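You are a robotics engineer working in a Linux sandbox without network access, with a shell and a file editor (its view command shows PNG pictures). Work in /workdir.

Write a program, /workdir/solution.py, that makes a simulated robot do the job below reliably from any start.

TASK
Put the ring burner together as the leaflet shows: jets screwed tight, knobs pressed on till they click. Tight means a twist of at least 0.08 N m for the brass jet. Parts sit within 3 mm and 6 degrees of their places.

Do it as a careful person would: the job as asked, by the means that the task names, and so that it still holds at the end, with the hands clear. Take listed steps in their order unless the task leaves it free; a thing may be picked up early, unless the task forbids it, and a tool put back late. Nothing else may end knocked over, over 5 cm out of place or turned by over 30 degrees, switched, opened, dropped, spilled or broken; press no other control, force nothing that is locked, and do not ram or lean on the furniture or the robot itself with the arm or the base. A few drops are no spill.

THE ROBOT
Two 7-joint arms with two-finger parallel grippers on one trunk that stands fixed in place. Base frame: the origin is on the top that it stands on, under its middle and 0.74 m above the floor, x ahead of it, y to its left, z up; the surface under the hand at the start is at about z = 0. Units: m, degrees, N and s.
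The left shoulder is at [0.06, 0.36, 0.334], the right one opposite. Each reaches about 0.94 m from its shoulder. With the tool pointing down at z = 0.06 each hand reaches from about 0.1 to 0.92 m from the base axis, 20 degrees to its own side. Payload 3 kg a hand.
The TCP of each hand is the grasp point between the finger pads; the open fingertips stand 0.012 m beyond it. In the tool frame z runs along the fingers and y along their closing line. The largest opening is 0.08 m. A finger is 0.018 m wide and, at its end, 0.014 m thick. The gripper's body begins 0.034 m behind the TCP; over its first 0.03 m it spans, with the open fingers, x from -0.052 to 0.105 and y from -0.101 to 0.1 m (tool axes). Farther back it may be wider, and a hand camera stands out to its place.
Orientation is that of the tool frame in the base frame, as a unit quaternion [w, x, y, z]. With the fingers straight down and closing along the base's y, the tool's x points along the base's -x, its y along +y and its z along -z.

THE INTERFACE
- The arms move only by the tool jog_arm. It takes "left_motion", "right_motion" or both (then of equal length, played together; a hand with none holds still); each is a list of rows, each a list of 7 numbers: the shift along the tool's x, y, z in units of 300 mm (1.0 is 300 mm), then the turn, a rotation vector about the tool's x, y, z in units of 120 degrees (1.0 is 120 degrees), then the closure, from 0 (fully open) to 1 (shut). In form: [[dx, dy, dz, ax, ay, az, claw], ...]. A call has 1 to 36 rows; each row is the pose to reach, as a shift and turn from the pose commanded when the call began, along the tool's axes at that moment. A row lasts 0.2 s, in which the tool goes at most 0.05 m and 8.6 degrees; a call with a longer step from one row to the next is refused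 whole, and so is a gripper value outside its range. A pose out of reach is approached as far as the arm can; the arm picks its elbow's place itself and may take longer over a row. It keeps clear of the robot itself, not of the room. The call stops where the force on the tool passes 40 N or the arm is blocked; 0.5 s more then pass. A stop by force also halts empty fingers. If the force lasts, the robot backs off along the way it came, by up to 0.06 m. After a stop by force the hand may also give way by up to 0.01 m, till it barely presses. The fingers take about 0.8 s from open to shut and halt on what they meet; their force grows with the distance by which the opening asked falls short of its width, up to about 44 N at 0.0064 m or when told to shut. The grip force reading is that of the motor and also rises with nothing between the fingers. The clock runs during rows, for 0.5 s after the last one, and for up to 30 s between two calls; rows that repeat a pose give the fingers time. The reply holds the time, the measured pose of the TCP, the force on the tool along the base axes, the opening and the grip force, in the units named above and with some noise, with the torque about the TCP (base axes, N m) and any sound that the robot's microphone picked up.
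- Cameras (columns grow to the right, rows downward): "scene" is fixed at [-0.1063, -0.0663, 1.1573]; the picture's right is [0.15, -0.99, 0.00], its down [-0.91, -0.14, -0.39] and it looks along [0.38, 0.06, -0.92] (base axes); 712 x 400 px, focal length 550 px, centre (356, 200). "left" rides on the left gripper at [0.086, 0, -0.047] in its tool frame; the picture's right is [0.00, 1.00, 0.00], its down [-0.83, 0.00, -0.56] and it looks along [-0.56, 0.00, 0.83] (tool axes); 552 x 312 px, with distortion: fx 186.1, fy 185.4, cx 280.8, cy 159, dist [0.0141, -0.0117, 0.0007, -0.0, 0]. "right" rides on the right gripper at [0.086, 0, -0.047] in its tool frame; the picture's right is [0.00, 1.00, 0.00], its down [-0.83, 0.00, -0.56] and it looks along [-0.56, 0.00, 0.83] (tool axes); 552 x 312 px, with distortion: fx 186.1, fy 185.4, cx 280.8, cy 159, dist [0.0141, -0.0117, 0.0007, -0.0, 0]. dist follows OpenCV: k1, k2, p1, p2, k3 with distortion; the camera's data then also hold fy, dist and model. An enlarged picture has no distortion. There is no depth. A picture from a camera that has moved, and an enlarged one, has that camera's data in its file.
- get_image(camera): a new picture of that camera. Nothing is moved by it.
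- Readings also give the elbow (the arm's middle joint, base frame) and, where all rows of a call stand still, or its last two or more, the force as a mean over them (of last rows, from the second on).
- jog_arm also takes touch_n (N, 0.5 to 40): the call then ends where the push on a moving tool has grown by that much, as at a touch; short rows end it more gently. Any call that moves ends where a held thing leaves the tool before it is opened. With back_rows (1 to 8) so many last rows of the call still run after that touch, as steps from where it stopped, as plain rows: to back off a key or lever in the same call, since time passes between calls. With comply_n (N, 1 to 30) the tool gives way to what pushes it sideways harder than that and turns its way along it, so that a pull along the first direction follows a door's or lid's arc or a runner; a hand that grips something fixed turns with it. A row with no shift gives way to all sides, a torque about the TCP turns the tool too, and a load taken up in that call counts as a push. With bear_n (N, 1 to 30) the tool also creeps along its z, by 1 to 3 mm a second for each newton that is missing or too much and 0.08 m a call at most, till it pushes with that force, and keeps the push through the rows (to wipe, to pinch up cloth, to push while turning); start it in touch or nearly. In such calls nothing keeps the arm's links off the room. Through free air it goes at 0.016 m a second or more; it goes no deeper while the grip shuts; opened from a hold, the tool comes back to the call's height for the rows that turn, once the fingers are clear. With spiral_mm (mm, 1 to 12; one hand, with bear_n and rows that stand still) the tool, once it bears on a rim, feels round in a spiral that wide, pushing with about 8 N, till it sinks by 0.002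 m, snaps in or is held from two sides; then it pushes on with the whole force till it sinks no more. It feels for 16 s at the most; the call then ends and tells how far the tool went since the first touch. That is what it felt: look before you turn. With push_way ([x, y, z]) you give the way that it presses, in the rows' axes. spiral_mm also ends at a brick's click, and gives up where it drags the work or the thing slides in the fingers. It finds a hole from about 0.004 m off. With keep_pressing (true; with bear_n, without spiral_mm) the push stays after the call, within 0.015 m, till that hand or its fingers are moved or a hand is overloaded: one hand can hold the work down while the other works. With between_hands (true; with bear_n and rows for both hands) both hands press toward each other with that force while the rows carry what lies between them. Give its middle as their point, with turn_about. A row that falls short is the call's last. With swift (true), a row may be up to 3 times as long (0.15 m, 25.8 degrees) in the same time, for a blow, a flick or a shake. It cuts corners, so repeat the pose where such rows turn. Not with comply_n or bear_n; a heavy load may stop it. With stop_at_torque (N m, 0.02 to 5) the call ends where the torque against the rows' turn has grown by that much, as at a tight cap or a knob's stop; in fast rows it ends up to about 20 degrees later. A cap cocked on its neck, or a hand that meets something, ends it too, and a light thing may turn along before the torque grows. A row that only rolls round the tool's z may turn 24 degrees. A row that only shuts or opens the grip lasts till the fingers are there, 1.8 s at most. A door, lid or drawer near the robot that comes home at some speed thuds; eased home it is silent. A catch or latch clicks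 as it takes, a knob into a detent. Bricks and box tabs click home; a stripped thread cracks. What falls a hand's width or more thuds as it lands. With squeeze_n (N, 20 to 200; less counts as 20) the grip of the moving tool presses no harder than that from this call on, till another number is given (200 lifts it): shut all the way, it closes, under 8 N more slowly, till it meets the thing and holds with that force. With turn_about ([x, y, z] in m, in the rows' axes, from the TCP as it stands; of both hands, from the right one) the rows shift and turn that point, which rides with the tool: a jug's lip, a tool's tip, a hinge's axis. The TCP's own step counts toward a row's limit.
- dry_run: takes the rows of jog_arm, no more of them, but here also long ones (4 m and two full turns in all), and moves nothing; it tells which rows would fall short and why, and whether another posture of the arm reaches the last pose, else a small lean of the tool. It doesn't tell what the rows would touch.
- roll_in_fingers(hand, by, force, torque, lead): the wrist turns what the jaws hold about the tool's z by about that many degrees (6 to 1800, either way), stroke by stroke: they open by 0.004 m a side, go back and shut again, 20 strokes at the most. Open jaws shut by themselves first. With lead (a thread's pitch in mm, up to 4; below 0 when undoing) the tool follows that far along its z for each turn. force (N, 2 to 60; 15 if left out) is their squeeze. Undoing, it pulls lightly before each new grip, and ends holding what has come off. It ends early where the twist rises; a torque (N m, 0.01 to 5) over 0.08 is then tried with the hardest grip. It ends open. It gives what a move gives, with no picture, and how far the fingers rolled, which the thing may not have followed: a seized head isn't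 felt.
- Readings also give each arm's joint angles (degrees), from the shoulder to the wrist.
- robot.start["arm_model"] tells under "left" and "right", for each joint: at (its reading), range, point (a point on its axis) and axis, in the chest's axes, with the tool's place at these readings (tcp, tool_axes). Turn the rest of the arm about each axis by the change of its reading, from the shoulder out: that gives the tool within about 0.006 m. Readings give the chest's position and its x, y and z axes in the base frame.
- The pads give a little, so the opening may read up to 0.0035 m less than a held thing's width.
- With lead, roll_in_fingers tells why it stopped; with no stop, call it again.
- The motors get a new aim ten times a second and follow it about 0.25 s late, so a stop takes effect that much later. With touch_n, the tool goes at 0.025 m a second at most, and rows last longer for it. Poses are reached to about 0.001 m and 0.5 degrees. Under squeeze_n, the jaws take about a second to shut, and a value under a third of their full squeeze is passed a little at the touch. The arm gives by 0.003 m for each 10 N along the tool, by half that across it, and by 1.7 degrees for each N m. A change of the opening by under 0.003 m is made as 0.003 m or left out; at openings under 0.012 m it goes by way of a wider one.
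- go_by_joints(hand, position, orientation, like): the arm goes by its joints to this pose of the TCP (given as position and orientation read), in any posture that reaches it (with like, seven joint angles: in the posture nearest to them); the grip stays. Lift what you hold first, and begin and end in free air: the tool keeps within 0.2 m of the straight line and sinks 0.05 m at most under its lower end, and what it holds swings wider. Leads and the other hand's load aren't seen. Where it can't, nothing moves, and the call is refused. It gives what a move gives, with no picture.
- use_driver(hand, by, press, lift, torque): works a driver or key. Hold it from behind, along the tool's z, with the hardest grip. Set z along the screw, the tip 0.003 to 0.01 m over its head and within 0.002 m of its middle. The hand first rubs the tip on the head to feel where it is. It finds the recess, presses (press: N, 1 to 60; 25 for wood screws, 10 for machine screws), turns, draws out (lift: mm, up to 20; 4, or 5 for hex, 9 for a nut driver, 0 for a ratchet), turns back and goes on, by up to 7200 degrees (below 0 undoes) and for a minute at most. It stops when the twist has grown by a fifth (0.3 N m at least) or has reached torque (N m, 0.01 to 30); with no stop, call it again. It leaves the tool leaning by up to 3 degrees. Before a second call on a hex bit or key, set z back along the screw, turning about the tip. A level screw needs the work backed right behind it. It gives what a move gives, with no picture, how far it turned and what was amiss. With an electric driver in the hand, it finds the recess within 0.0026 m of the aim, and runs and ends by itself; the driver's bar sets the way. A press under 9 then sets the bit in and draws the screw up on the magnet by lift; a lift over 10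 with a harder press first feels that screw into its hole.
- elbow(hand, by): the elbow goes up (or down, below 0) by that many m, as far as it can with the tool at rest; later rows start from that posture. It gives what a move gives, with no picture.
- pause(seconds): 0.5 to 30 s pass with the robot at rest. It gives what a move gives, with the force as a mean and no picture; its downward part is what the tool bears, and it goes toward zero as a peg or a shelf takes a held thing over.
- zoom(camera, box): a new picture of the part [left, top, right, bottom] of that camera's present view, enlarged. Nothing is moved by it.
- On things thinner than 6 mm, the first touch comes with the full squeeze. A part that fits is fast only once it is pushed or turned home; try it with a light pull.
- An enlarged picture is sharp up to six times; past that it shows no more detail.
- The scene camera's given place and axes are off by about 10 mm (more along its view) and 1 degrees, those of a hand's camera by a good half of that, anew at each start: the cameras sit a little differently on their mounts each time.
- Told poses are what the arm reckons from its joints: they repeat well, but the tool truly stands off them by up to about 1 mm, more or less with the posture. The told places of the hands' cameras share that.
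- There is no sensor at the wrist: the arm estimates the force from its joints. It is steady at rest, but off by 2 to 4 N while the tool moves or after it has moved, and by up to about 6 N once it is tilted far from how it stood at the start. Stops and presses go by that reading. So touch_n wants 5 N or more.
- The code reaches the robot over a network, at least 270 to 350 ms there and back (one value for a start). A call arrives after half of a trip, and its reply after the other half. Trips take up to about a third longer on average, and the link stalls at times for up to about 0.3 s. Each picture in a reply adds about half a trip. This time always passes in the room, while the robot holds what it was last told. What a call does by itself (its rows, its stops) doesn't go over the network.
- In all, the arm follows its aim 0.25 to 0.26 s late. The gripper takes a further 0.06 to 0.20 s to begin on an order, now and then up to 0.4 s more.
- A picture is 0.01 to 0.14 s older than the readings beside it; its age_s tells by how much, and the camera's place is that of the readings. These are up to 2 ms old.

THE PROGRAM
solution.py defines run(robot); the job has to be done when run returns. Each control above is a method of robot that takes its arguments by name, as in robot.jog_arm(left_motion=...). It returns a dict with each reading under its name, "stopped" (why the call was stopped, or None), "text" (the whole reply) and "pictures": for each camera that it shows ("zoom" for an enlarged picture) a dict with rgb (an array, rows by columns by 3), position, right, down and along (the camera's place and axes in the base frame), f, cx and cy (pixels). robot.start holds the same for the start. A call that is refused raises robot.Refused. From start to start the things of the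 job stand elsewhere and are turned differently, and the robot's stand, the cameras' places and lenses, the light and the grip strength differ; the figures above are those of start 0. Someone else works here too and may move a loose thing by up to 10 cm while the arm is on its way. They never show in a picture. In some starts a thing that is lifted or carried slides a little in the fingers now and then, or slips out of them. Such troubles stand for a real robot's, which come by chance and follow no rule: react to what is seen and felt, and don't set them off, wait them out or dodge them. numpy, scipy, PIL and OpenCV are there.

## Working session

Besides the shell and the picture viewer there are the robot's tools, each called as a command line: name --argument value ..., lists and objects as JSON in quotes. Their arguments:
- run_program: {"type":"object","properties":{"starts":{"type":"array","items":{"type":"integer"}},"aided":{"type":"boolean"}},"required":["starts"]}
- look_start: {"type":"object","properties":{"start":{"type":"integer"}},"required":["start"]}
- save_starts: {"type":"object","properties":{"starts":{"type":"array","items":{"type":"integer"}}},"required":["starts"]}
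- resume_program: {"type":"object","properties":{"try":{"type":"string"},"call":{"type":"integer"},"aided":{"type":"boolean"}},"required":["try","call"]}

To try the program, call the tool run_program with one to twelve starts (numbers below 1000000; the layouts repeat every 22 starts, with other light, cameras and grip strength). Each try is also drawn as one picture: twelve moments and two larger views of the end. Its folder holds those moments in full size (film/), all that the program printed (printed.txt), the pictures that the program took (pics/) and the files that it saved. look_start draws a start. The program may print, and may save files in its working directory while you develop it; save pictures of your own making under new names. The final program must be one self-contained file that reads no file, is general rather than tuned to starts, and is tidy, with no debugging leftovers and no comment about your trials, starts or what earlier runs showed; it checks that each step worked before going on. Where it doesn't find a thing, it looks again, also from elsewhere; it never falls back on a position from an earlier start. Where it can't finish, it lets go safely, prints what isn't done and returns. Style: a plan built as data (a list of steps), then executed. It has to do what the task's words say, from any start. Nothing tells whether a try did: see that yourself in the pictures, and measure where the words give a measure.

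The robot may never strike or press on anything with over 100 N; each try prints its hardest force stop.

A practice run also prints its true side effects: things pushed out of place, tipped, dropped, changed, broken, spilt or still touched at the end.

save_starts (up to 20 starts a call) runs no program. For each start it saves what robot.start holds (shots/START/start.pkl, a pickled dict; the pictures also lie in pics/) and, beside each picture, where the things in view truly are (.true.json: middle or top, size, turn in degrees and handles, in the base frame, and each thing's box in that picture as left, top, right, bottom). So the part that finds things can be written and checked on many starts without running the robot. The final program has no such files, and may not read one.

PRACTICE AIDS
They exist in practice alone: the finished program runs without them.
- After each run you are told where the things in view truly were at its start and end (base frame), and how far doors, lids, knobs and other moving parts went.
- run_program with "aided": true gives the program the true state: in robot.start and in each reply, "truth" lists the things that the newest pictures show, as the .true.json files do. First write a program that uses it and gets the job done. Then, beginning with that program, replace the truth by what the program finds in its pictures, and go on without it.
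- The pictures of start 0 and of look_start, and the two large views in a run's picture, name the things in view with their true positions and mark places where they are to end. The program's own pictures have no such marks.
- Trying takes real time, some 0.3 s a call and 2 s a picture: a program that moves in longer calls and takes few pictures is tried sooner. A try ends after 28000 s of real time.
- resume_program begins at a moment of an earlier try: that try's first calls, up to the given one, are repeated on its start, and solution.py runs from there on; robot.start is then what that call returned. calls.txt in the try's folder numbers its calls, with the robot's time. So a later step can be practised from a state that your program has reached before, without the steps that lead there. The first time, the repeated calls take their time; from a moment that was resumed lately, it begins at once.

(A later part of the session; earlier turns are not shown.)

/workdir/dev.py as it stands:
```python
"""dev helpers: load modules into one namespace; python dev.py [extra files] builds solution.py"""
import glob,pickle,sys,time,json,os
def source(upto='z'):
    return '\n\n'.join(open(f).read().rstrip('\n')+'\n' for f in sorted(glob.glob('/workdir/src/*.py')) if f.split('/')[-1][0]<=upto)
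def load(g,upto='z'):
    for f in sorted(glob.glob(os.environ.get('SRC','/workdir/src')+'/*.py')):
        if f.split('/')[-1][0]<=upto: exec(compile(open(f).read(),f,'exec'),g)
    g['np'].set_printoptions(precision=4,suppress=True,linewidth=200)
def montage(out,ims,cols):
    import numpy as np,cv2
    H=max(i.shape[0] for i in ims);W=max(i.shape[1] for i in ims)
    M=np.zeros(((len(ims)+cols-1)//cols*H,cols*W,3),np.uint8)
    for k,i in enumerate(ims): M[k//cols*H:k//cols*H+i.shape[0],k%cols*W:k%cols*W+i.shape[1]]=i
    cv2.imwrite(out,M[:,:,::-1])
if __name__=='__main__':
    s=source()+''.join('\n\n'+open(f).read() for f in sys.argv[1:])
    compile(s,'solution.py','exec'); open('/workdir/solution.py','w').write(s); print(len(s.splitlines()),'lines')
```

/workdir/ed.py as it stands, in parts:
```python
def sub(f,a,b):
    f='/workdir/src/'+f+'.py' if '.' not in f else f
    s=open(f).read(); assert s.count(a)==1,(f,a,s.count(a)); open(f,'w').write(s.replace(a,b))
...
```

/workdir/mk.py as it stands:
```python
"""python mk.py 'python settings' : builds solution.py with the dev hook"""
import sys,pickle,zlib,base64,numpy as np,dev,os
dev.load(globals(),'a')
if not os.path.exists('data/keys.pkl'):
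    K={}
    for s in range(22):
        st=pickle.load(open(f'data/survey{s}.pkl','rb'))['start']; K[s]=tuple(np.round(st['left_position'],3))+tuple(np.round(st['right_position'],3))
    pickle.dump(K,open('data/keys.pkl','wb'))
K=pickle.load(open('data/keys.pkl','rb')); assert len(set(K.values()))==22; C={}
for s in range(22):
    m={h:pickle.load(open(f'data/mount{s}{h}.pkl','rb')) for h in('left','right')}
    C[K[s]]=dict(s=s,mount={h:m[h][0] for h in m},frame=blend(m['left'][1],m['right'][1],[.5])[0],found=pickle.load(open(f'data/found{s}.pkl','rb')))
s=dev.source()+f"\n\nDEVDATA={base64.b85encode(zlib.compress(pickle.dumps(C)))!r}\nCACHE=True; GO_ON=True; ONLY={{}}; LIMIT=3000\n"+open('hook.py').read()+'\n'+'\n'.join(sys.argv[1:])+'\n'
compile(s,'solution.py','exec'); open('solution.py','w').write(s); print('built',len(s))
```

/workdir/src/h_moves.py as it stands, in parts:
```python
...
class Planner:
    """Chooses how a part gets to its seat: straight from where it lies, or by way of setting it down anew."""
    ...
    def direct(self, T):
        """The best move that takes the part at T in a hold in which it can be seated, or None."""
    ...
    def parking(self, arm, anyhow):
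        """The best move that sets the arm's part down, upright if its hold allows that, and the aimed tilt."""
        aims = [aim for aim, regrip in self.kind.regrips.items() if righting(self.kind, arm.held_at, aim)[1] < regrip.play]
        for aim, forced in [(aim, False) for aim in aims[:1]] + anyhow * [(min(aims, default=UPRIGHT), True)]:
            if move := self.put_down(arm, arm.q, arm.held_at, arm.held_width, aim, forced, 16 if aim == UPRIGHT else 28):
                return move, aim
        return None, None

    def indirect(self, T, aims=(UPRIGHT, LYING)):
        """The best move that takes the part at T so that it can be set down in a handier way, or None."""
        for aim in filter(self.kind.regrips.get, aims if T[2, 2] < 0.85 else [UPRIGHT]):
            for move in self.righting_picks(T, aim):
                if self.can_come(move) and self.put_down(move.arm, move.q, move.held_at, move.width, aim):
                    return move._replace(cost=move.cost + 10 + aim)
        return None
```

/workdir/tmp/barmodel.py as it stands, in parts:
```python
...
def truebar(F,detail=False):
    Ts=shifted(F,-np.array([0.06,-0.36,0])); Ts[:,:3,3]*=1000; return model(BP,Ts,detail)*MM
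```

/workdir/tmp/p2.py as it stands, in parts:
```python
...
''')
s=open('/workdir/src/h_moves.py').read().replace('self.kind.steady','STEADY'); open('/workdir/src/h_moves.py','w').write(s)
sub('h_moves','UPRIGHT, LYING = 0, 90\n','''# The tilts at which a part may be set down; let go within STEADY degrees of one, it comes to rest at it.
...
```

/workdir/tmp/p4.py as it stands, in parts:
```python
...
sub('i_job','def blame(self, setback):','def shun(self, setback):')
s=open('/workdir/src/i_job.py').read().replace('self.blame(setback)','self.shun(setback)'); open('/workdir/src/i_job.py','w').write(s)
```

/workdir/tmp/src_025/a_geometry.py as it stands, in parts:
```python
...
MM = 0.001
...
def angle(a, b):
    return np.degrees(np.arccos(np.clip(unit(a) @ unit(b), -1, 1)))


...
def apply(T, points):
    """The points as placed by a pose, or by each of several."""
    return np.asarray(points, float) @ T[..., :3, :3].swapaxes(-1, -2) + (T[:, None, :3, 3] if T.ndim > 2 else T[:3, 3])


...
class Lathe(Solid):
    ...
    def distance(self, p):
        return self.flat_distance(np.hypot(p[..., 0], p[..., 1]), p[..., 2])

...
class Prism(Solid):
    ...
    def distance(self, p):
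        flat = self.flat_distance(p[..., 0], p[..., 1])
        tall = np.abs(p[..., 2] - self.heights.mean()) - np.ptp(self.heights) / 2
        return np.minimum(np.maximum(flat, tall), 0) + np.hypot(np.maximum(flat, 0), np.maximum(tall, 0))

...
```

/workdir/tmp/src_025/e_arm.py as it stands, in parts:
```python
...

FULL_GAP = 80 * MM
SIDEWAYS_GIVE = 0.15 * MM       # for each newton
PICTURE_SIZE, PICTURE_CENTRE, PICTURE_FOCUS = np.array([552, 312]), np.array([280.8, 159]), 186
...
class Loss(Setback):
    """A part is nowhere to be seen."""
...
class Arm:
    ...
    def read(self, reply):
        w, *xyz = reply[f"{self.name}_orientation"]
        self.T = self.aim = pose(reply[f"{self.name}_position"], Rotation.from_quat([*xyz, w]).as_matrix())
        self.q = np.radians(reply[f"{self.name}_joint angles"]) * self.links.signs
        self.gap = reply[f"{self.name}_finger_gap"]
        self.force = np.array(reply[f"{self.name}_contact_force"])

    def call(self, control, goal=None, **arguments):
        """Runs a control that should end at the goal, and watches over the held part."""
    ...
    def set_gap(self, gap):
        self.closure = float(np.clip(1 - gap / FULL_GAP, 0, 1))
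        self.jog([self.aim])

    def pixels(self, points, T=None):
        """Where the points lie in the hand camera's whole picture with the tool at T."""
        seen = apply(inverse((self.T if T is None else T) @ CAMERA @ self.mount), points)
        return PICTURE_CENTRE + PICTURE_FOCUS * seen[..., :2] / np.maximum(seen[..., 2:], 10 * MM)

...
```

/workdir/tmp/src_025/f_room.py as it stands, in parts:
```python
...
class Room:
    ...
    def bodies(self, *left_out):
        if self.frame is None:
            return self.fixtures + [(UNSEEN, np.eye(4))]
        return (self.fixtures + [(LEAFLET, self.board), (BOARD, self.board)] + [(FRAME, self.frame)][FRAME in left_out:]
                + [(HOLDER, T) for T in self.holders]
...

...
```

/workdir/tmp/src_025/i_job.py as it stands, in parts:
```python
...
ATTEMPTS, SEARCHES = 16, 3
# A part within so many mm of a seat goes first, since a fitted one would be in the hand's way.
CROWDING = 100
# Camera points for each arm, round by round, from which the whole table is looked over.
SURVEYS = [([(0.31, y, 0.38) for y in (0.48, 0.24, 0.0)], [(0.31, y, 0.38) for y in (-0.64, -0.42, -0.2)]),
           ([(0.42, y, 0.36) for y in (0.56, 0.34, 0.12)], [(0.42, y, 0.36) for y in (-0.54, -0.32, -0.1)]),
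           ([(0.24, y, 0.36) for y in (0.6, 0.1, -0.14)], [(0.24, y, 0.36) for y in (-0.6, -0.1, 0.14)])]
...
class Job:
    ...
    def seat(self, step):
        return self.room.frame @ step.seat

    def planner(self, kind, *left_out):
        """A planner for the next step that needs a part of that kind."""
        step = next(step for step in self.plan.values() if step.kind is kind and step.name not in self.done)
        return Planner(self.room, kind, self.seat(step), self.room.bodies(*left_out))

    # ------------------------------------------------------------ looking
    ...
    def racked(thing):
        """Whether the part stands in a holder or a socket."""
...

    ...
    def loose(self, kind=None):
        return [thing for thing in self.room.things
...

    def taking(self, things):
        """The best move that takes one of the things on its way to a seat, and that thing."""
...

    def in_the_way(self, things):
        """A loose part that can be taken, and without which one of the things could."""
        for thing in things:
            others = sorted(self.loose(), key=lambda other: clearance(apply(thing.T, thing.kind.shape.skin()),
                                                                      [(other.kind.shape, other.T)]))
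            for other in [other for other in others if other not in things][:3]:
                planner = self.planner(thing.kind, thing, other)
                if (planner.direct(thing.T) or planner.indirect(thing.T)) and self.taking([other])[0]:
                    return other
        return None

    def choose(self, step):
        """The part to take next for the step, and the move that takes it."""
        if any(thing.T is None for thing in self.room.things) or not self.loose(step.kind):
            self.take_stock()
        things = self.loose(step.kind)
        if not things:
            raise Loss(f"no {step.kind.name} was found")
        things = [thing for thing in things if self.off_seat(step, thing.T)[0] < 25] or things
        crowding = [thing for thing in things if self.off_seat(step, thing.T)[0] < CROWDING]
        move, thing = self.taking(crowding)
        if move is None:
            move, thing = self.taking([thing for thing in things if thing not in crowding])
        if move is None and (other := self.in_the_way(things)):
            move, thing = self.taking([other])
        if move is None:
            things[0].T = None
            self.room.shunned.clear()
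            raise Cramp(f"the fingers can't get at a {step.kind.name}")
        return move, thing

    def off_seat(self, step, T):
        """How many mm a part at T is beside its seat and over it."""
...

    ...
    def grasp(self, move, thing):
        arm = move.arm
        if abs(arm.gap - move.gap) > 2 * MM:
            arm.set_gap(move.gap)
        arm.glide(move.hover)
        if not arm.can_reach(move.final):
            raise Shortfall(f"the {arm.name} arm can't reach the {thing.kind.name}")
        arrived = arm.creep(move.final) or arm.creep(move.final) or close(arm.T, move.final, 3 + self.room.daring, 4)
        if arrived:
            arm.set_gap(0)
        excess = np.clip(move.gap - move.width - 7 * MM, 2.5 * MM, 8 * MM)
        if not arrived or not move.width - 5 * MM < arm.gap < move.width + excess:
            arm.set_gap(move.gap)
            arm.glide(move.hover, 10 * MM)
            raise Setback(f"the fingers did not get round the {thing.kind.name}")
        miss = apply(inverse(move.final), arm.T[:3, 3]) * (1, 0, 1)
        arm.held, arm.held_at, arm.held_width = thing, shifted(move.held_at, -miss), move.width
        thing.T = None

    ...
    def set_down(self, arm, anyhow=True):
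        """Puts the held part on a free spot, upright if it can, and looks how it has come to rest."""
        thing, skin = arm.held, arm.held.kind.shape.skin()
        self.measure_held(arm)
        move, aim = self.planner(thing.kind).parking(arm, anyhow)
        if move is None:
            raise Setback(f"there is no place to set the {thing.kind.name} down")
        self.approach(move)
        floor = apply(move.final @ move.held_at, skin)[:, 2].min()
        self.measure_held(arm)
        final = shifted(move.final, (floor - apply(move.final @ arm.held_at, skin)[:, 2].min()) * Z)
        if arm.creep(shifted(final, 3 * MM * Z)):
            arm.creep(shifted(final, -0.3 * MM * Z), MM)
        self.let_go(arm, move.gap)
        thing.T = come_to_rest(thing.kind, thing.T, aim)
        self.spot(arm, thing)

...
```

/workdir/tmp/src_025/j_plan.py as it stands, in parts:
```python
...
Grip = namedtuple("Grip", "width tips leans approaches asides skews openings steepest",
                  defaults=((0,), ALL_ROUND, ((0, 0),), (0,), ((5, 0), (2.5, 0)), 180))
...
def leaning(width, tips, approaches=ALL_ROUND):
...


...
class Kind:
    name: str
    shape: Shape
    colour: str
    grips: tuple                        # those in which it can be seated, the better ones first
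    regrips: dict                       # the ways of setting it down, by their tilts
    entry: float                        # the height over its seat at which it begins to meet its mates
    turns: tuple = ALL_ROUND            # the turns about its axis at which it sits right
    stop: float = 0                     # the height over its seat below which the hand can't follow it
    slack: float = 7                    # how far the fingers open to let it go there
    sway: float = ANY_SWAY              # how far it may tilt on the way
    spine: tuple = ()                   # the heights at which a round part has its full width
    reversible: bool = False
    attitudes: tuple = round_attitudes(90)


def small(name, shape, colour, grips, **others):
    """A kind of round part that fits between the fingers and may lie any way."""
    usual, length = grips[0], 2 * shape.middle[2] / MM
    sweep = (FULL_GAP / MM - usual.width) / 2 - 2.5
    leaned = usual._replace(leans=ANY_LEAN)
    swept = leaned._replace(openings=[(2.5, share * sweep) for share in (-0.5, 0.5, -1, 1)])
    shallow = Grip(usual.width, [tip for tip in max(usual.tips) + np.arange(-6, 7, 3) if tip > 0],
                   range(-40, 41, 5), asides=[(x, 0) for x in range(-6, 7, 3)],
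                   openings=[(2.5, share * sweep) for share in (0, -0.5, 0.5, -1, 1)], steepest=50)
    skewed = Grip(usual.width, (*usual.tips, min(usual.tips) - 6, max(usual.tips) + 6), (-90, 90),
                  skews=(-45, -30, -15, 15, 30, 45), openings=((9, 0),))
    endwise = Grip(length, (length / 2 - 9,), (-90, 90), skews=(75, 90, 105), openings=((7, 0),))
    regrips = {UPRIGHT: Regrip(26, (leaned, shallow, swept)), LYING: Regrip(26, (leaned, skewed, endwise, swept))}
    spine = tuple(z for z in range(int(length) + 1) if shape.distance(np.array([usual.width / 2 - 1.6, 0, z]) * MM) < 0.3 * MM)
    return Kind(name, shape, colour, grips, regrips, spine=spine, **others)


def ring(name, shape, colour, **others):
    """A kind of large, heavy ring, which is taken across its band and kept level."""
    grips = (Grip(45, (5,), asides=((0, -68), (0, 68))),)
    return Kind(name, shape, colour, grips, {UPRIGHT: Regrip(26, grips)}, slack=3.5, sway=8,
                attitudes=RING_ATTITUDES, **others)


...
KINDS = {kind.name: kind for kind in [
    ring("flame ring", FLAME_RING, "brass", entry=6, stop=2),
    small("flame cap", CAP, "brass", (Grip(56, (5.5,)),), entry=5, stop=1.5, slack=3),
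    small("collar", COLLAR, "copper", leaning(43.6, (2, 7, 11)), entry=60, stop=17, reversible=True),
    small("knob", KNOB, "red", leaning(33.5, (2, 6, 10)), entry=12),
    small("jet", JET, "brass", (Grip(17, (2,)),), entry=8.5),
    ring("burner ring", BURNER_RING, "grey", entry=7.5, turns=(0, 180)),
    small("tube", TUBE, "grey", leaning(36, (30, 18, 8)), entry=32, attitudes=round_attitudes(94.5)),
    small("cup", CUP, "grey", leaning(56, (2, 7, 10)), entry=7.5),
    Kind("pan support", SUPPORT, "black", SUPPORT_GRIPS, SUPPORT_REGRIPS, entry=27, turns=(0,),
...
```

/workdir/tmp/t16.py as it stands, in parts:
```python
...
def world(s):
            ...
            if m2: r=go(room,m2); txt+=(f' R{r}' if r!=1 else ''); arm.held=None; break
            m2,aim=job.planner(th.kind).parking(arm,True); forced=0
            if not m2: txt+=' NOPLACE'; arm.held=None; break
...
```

```bash
cd /workdir; cat > tmp/e1.py <<'EOF'
from ed import sub
f='src/j_plan.py'
sub(f,'''def small(name, shape, colour, grips, **others):
    """A kind of round part that fits between the fingers and may lie any way."""''','''def small(name, shape, colour, grips, waist, **others):
    """A kind of round part that fits between the fingers and may lie any way; they must hold it within its waist."""''')
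sub(f,'''    spine = tuple(z for z in range(int(length) + 1) if shape.distance(np.array([usual.width / 2 - 1.6, 0, z]) * MM) < 0.3 * MM)
    return Kind(name, shape, colour, grips, regrips, spine=spine, **others)''','''    return Kind(name, shape, colour, grips, regrips, spine=tuple(range(waist[0], waist[1] + 1)), **others)''')
sub(f,'''(Grip(56, (5.5,)),), entry''','''(Grip(56, (5.5,)),), (5, 14), entry''')
sub(f,'''leaning(43.6, (2, 7, 11)), entry''','''leaning(43.6, (2, 7, 11)), (0, 18), entry''')
sub(f,'''leaning(33.5, (2, 6, 10)), entry''','''leaning(33.5, (2, 5, 8)), (0, 12), entry''')
sub(f,'''(Grip(17, (2,)),), entry''','''(Grip(17, (2,)),), (0, 18), entry''')
sub(f,'''leaning(36, (30, 18, 8)), entry''','''leaning(36, (30, 18, 8)), (0, 55), entry''')
sub(f,'''leaning(56, (2, 7, 10)), entry''','''leaning(56, (2, 7, 10)), (0, 17), entry''')
EOF
export OMP_NUM_THREADS=1 OPENBLAS_NUM_THREADS=1
python -c "
import dev; dev.load(globals())
for k in KINDS.values(): print(k.name,k.spine[:1],k.spine[-1:])"
PYTHONPATH=. python tmp/e1.py
cat > tmp/t72.py <<'EOF'
__name__='x'; exec(open('/workdir/tmp/t16.py').read())
kind=KINDS['knob']
def show(job,th):
    out=''
    for room.daring in 0,1.5:
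        t=time.time(); m=job.taking([th])[0]
        if m:
            x,_,z=np.moveaxis(apply(m.held_at,np.array([[0,0,0.0],[0,0,0.012]])),-1,0)/MM
            return out+f"{m.arm.name[0]}{m.cost:.0f} t{angle(m.final[:3,2],-Z):.0f} g{m.gap*1000:.0f} top({x[1]:.0f},{z[1]:.0f}) bar{truebar(m.final[None])[0]*1000:.0f} {time.time()-t:.0f}s"
        out+='none '
    return out
for s in map(int,sys.argv[1:]):
    job,room=world(s); res={}
    for step in job.plan.values():
        if step.name in('burner ring','right knob'):
            for th in job.loose(kind):
                if np.hypot(*(th.T[:2,3]-room.frame[:2,3]))<0.3 or step.name=='right knob': res.setdefault(th,[]).append(step.name[:5]+': '+show(job,th))
        if step.kind is kind: break
        th=job.loose(step.kind)[0]; th.T=job.seat(step); th.fitted=True; job.done[step.name]=th
    for th,r in res.items(): print(s,(th.T[:3,3]*1000).round(),f't{angle(th.T[:3,2],Z):.0f} d{np.hypot(*(th.T[:2,3]-room.frame[:2,3]))*1000:.0f}',' | '.join(r),flush=True)
EOF
(timeout 2400 python tmp/t72.py 14 16 1 19 3 2 0 5 6 7 9 > tmp/o1 2>&1 &) ; (timeout 2400 python tmp/t72.py 11 21 8 18 15 4 10 12 13 17 20 > tmp/o2 2>&1 &); sleep 560; cat tmp/o1 tmp/o2
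```

```text
flame ring () ()
flame cap (5,) (14,)
collar (0,) (18,)
knob (0,) (19,)
jet (0,) (18,)
burner ring () ()
tube (0,) (55,)
cup (0,) (17,)
pan support () ()
14 [ 175. -286.    5.] t19 d211 burne: l29 t21 g80 top(0,6) bar5 19s | right: none none 
14 [ 196. -535.   10.] t0 d353 right: r16 t25 g44 top(0,5) bar58 10s
16 [ 162. -272.    0.] t0 d258 burne: l15 t30 g44 top(1,7) bar5 1s | right: l21 t30 g44 top(1,7) bar5 5s
16 [ 214. -332.   10.] t0 d258 burne: l14 t30 g44 top(0,6) bar7 2s | right: l9 t15 g44 top(-0,4) bar13 1s
1 [ 152. -124.   -1.] t0 d227 burne: l10 t15 g44 top(0,4) bar46 3s | right: l10 t15 g44 top(0,4) bar46 3s
1 [ 183. -320.    8.] t26 d270 burne: none none  | right: l32 t35 g44 top(6,9) bar3 5s
19 [ 169. -118.   -0.] t0 d279 burne: l7 t0 g44 top(-0,2) bar66 2s | right: l8 t0 g44 top(-0,2) bar66 1s
19 [ 197. -309.   10.] t0 d416 right: l11 t15 g44 top(-0,4) bar5 1s
3 [158. -88.   1.] t0 d227 burne: l6 t0 g44 top(-0,2) bar83 7s | right: l8 t0 g44 top(-0,2) bar83 8s
3 [ 209. -419.   10.] t0 d332 right: l17 t30 g44 top(0,6) bar8 2s
2 [ 177. -489.    6.] t20 d325 right: r21 t40 g44 top(-1,6) bar28 8s
2 [ 182. -584.    7.] t25 d401 right: r18 t18 g44 top(-0,6) bar101 10s
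0 [134.  20.  -0.] t0 d252 burne: r15 t30 g44 top(1,7) bar223 1s | right: r16 t20 g44 top(-0,5) bar198 5s
0 [ 146. -159.   -0.] t0 d264 burne: l7 t0 g44 top(-0,2) bar31 3s | right: l9 t0 g44 top(-0,2) bar31 2s
5 [ 266. -311.    9.] t0 d211 burne: l6 t0 g44 top(-0,2) bar10 2s | right: l6 t0 g44 top(-0,2) bar53 1s
5 [ 138. -199.   -0.] t0 d250 burne: l6 t0 g44 top(-0,2) bar20 2s | right: l8 t0 g44 top(-0,2) bar20 1s
6 [ 172. -100.    0.] t0 d217 burne: l8 t0 g44 top(-0,2) bar82 2s | right: l9 t0 g44 top(-0,2) bar82 1s
6 [ 176. -206.    6.] t20 d266 burne: l10 t10 g44 top(-0,4) bar30 3s | right: l10 t10 g44 top(-0,4) bar30 3s
7 [ 149. -226.   -0.] t0 d249 burne: l10 t15 g44 top(-0,4) bar16 2s | right: l11 t15 g44 top(-0,4) bar16 2s
7 [ 185. -475.    8.] t27 d392 right: r21 t38 g44 top(-1,6) bar33 5s
9 [ 201. -270.   10.] t0 d295 burne: l8 t0 g44 top(-0,2) bar10 2s | right: l6 t0 g44 top(-0,2) bar11 1s
9 [ 146. -232.    0.] t0 d306 right: l8 t15 g44 top(-0,4) bar10 1s
11 [ 168. -272.    0.] t0 d215 burne: l28 t15 g80 top(-6,6) bar5 13s | right: none l28 t15 g80 top(-3,8) bar6 13s
11 [ 173. -457.   -0.] t0 d304 right: r20 t40 g44 top(-0,6) bar18 5s
21 [ 157. -185.   -0.] t0 d244 burne: l6 t0 g44 top(-0,2) bar20 2s | right: l7 t0 g44 top(-0,2) bar20 2s
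21 [ 188. -385.   11.] t44 d357 right: none r130 t51 g80 top(-6,9) bar9 16s
8 [ 129. -241.   -0.] t0 d272 burne: l14 t30 g44 top(-0,6) bar10 2s | right: l18 t25 g44 top(-0,5) bar4 5s
8 [ 181. -410.    7.] t24 d339 right: r33 t52 g44 top(-4,9) bar9 4s
18 [ 157. -444.    0.] t0 d306 right: r30 t40 g80 top(2,8) bar15 12s
18 [ 178. -577.    6.] t20 d398 right: r17 t16 g44 top(0,6) bar90 10s
15 [ 140. -217.   -0.] t0 d241 burne: l15 t15 g44 top(1,9) bar19 2s | right: l15 t5 g44 top(-0,3) bar10 6s
15 [ 163. -460.   -0.] t0 d314 right: r21 t45 g44 top(-0,6) bar17 5s
4 [ 242. -439.   10.] t0 d247 burne: r21 t45 g44 top(-0,6) bar27 5s | right: r18 t25 g44 top(0,5) bar31 11s
4 [ 158. -492.   -0.] t0 d341 right: r19 t40 g44 top(-0,6) bar35 6s
10 [ 213. -449.   10.] t0 d271 burne: none none  | right: r17 t40 g44 top(-0,6) bar41 9s
10 [ 153. -455.    0.] t0 d317 right: r23 t50 g38 top(-1,6) bar14 6s
12 [ 270. -327.   10.] t0 d221 burne: l6 t0 g44 top(-0,2) bar15 2s | right: l7 t0 g44 top(-0,2) bar44 1s
12 [ 166. -240.    1.] t0 d238 burne: l16 t5 g44 top(-0,3) bar7 4s | right: l16 t5 g44 top(-0,3) bar7 4s
13 [ 135. -196.   -0.] t0 d252 burne: l7 t0 g44 top(-0,2) bar21 2s | right: l8 t0 g44 top(-0,2) bar21 1s
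13 [ 187. -520.    8.] t33 d431 right: r20 t30 g44 top(-1,6) bar63 5s
17 [ 299. -202.   10.] t0 d185 burne: l4 t0 g44 top(-0,2) bar80 2s | right: l7 t0 g44 top(-0,2) bar83 1s
17 [148.  68.   0.] t0 d254 burne: r6 t0 g44 top(-0,2) bar231 1s | right: r7 t0 g44 top(-0,2) bar231 1s
20 [142. -36.   0.] t0 d237 burne: r10 t15 g44 top(0,4) bar146 2s | right: r11 t15 g44 top(0,4) bar146 1s
20 [ 180. -183.    7.] t25 d248 burne: l11 t5 g44 top(-0,6) bar21 5s | right: l12 t5 g44 top(0,6) bar21 4s
```

```bash
cd /workdir; cat > tmp/e2.py <<'EOF'
from ed import sub
f='src/e_arm.py'
sub(f,'''    def pixels(self''','''    def shut(self, width):
        """Shuts the fingers step by step on something so wide, so that they meet it gently."""
        gaps = [*np.arange(self.gap - FINGER_STEP, max(width - 4 * MM, 12 * MM), -FINGER_STEP), 0]
        self.closure = 1.0
        self.call("jog_arm", self.aim, **{f"{self.name}_motion": [[0] * 6 + [float(1 - gap / FULL_GAP)] for gap in gaps]})

    def pixels(self''')
sub(f,'''FULL_GAP = 80 * MM
''','''FULL_GAP, FINGER_STEP = 80 * MM, 3.2 * MM
''')
f='src/i_job.py'
sub(f,'''        if arrived:
            arm.set_gap(0)''','''        if arrived:
            arm.shut(move.width)''')
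sub(f,'''    def planner(self, kind, *left_out):
        """A planner for the next step that needs a part of that kind."""
        step = next(step for step in self.plan.values() if step.kind is kind and step.name not in self.done)
        return Planner(self.room, kind, self.seat(step), self.room.bodies(*left_out))
''','''    def planner(self, kind, *left_out, ahead=False):
        """A planner for the next step that needs a part of that kind; looking ahead, it heeds what is fitted till then."""
        waiting = [step for step in self.plan.values() if step.name not in self.done]
        index = [step.kind for step in waiting].index(kind)
        coming = [(step.kind.shape, self.seat(step)) for step in waiting[:index] if ahead]
        return Planner(self.room, kind, self.seat(waiting[index]), self.room.bodies(*left_out) + coming)
''')
sub(f,'''                planner = self.planner(thing.kind, thing, other)
                if (planner.direct(thing.T) or planner.indirect(thing.T)) and self.taking([other])[0]:
                    return other
        return None
''','''                if self.planner(thing.kind, thing, other).can_take(thing.T) and self.taking([other])[0]:
                    return other
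        return None

    def endangered(self, step):
        """A loose part around the step's seat that can be taken now, but would be hemmed in when its turn comes."""
        for thing in self.loose():
            if thing.kind is not step.kind and not self.racked(thing) and self.off_seat(step, thing.T)[0] < HEMMING:
                if not self.planner(thing.kind, thing, ahead=True).can_take(thing.T) and self.taking([thing])[0]:
                    return thing
        return None
''')
sub(f,'''            raise Loss(f"no {step.kind.name} was found")
''','''            raise Loss(f"no {step.kind.name} was found")
        if step.kind.bulky and len(self.room.shunned) < ATTEMPTS / 2 and (other := self.endangered(step)):
            return self.taking([other])
''')
sub(f,'''        move, aim = self.planner(thing.kind).parking(arm, anyhow)
''','''        move, aim = self.planner(thing.kind, ahead=True).parking(arm, anyhow)
''')
sub(f,'''CROWDING = 100
''','''CROWDING = 100
# A bulky part, once fitted, can keep the hand from parts within so many mm of its seat.
HEMMING = 260
''')
f='src/h_moves.py'
s=open(f).read().rstrip('\n')+'''

    def can_take(self, T):
        return bool(self.direct(T) or self.indirect(T))
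'''
open(f,'w').write(s)
f='src/j_plan.py'
sub(f,'''    reversible: bool = False
''','''    reversible: bool = False
    bulky: bool = False
''')
sub(f,'''slack=3.5, sway=8,
''','''slack=3.5, sway=8, bulky=True,
''')
EOF
PYTHONPATH=. python tmp/e2.py; export OMP_NUM_THREADS=1 OPENBLAS_NUM_THREADS=1
python - <<'EOF'
import pickle,glob
for f in sorted(glob.glob('runs/02[2-5]_start*/views.pkl')):
    V=pickle.load(open(f,'rb')); last=None; out=[]
    for v in V:
        for t in v['truth']:
            if isinstance(t,dict) and 'leaflet' in t['name']:
                c=tuple(t.get('centre',t.get('top')))
                if c!=last: out.append((v['n'],c,t.get('turn'))); last=c
    if len(out)>1: print(f,out)
EOF
sed -i 's/m2,aim=job.planner(th.kind).parking/m2,aim=job.planner(th.kind,ahead=True).parking/' tmp/t16.py
./plan.sh "14" "11 16"
```

```text
== 14 197s jet r23/t28 down0 r5|jet r23/t39 down0 r5|jet r118/t31 down90 l28/t35 down0 l3|tube l4|tube r5|tube r5|collar r6|collar r7/t23|collar l11/t15|cup l3|er ring CLEAR knob [bar5] l28/t21 SWEEP down0 l5 69s|me ring r4|ame cap r3|support r12/t15|support r13/t15|support r11/t16|support r11/t16|knob l9/t15|knob r16/t25
== 11 128s jet r6|jet r23/t23 down0 r5|jet r29/t36 down0 l3|tube l4|tube r4|tube r3|collar r5|collar l9|collar r10/t15|cup l4|er ring CLEAR knob [bar5] l28/t15 SWEEP down0 l5 46s|me ring r3|ame cap l4|support r13/t16|support r13/t15|support r11/t15|support r11/t15|knob l9|knob r20/t40 down0 l6
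== 16 97s jet r25/t23 down0 r4|jet r37/t37 SWEEP down0 l4|jet r118 down90 r25/t15 down0 r3|tube r2|tube r6/t15|tube r12/t30|collar r6|collar r6|collar r10/t15|cup l7|er ring l4|me ring r3|ame cap r3|support l13|support r11/t15|support r11/t15|support r12/t14|knob [bar13] l9/t15|knob [bar5] l21/t30 down0 l6
```

```bash
cd /workdir; ls runs/025_start84; python - <<'EOF'
import pickle,glob
V=pickle.load(open('runs/025_start84/views.pkl','rb'))
print(set(t['name'] if isinstance(t,dict) else t for v in V for t in v['truth']))
last=None
for v in V:
    for t in v['truth']:
        if isinstance(t,dict) and ('leaf' in t['name'] or 'instr' in t['name']):
            if t.get('centre')!=last: print(v['n'],t); last=t.get('centre')
EOF
grep -n "stopped\|force" runs/025_start84/log.txt | grep -v "roll" | head
```

```text
calls.txt
film
film.png
log.txt
pics
printed.txt
solution.py
views.pkl
{'mixing tube', 'burner ring', 'burner frame', 'copper air collar', 'centre burner cup', 'brass flame ring', 'pan support', 'brass jet', 'brass flame cap'}
149: 148  391.3   . jog_ r 4 {'touch_n': 10} (424.2 -399.0 30.8) t52 F [-2, 1, 2] g16.1  stopped in row 4 (right hand): the force on the tool changed by as much as was asked; the commanded pose now lies on the row's line, as far along as the tool got stopped in row 4 (right hand): the force on the tool changed by as much as was asked; the commanded pose now lies on the row's line, as far along as the tool got
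1000: 734 1797.0   . jog_ l 6 {'bear_n': 10, 'push_way': [-0.0, -0.0, 1.0], 'spiral_mm': 3} (235.4 -201.6 61.4) t1 F [0, 1, 1] g33.2  stopped in row 6 (left hand): it sank and bears again, or is held from two sides; the commanded pose is now the measured one the left tool went since the first touch: [-0.0013, 0.0006, -0.009] stopped in row 6 (left hand): it sank and bears again, or is held from two sides; the commanded pose is now the measured one
```

View /workdir/runs/025_start84/film.png

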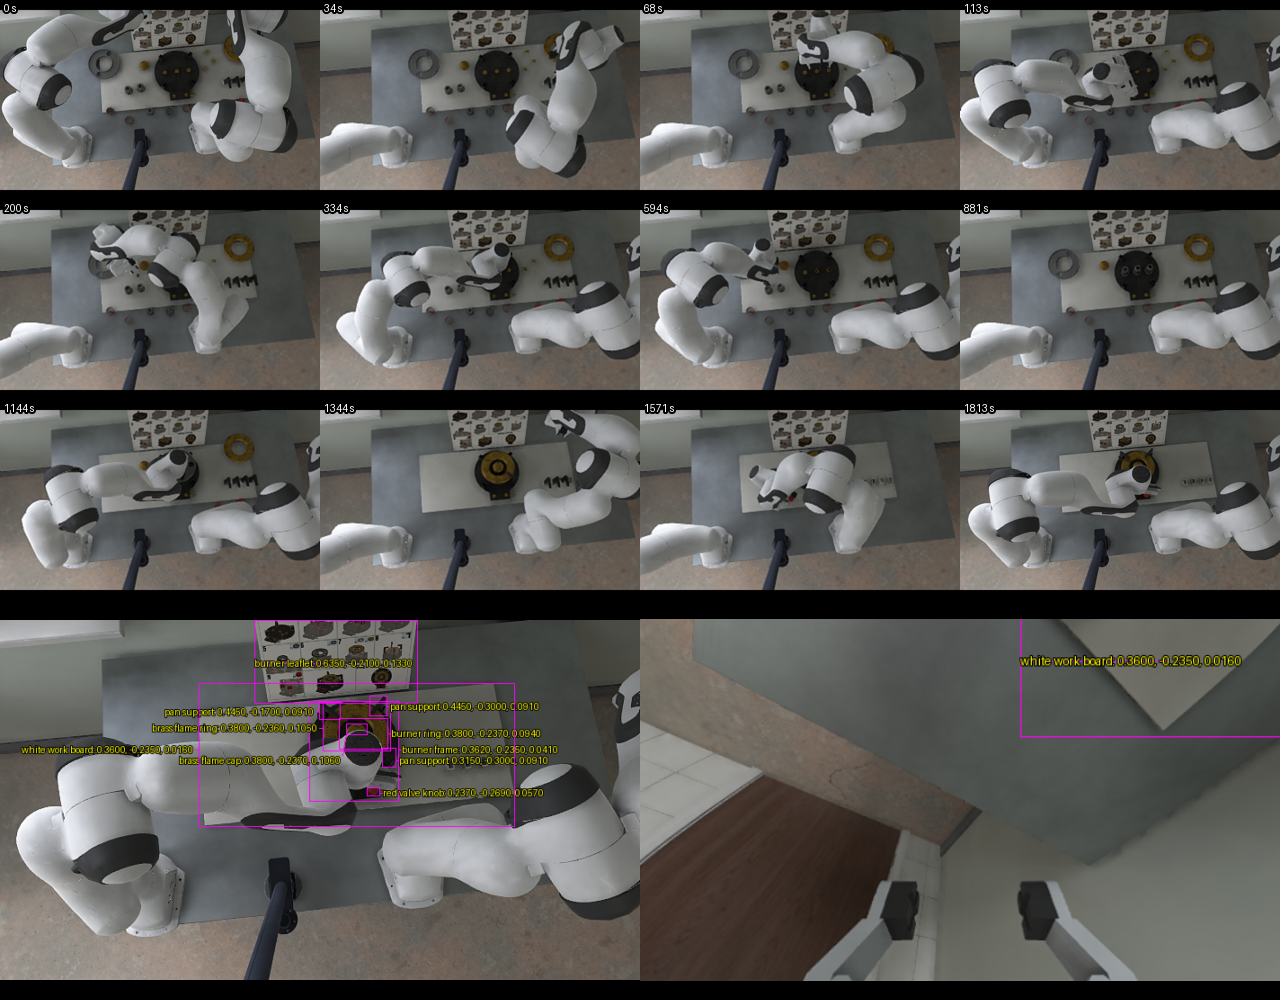

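```bash
cd /workdir; python - <<'EOF'
import json,glob
for s in range(22):
    r={}
    for f in glob.glob(f'shots/{s}/**/*.true.json',recursive=True):
        d=json.load(open(f)); d=d if isinstance(d,list) else d.get('things',d)
        for t in d:
            if 'leaflet' in t['name'] or 'frame' in t['name'] or 'board' in t['name']: r[t['name'][-7:]]=(t.get('centre') or t.get('middle') or t.get('top'),t.get('size'))
    print(s,r)
EOF
cmp <(python - <<'EOF'
print(1)
EOF
) <(echo 1); ls runs/025_start84/film | head -20
```

```text
0 {'r frame': ([0.362, -0.035, 0.041], [0.256, 0.293, 0.062])}
1 {'r frame': ([0.362, -0.135, 0.041], [0.256, 0.293, 0.062])}
2 {'r frame': ([0.362, -0.235, 0.041], [0.256, 0.293, 0.062])}
3 {'r frame': ([0.362, -0.135, 0.041], [0.256, 0.293, 0.062])}
4 {'r frame': ([0.361, -0.235, 0.041], [0.256, 0.293, 0.062])}
5 {'r frame': ([0.362, -0.135, 0.041], [0.256, 0.293, 0.062])}
6 {'r frame': ([0.362, -0.035, 0.041], [0.256, 0.293, 0.062])}
7 {'r frame': ([0.362, -0.135, 0.041], [0.256, 0.293, 0.062])}
8 {'r frame': ([0.362, -0.135, 0.041], [0.256, 0.293, 0.062])}
9 {'r frame': ([0.362, -0.035, 0.041], [0.256, 0.293, 0.062])}
10 {'r frame': ([0.362, -0.235, 0.041], [0.256, 0.293, 0.062])}
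11 {'r frame': ([0.362, -0.235, 0.041], [0.256, 0.293, 0.062])}
12 {'r frame': ([0.362, -0.135, 0.041], [0.256, 0.293, 0.062])}
13 {'r frame': ([0.362, -0.135, 0.041], [0.256, 0.293, 0.062])}
14 {'r frame': ([0.362, -0.235, 0.041], [0.256, 0.293, 0.062])}
15 {'r frame': ([0.362, -0.235, 0.041], [0.256, 0.293, 0.062])}
16 {'r frame': ([0.362, -0.135, 0.041], [0.256, 0.293, 0.062])}
17 {'r frame': ([0.362, -0.035, 0.041], [0.256, 0.293, 0.062])}
18 {'r frame': ([0.362, -0.235, 0.041], [0.256, 0.293, 0.062])}
19 {'r frame': ([0.361, 0.065, 0.041], [0.256, 0.293, 0.062])}
20 {'r frame': ([0.362, -0.035, 0.041], [0.256, 0.293, 0.062])}
21 {'r frame': ([0.361, -0.085, 0.041], [0.256, 0.293, 0.062])}
00_0s.png
01_34s.png
02_68s.png
03_113s.png
04_200s.png
05_334s.png
06_594s.png
07_881s.png
08_1144s.png
09_1344s.png
10_1571s.png
11_1813s.png
```

```bash
cd /workdir; python mk.py "LIMIT=6500; CACHE=False; GO_ON=False"; rm -rf tmp/src_028; cp -r src tmp/src_028
```

```text
built 183849
```

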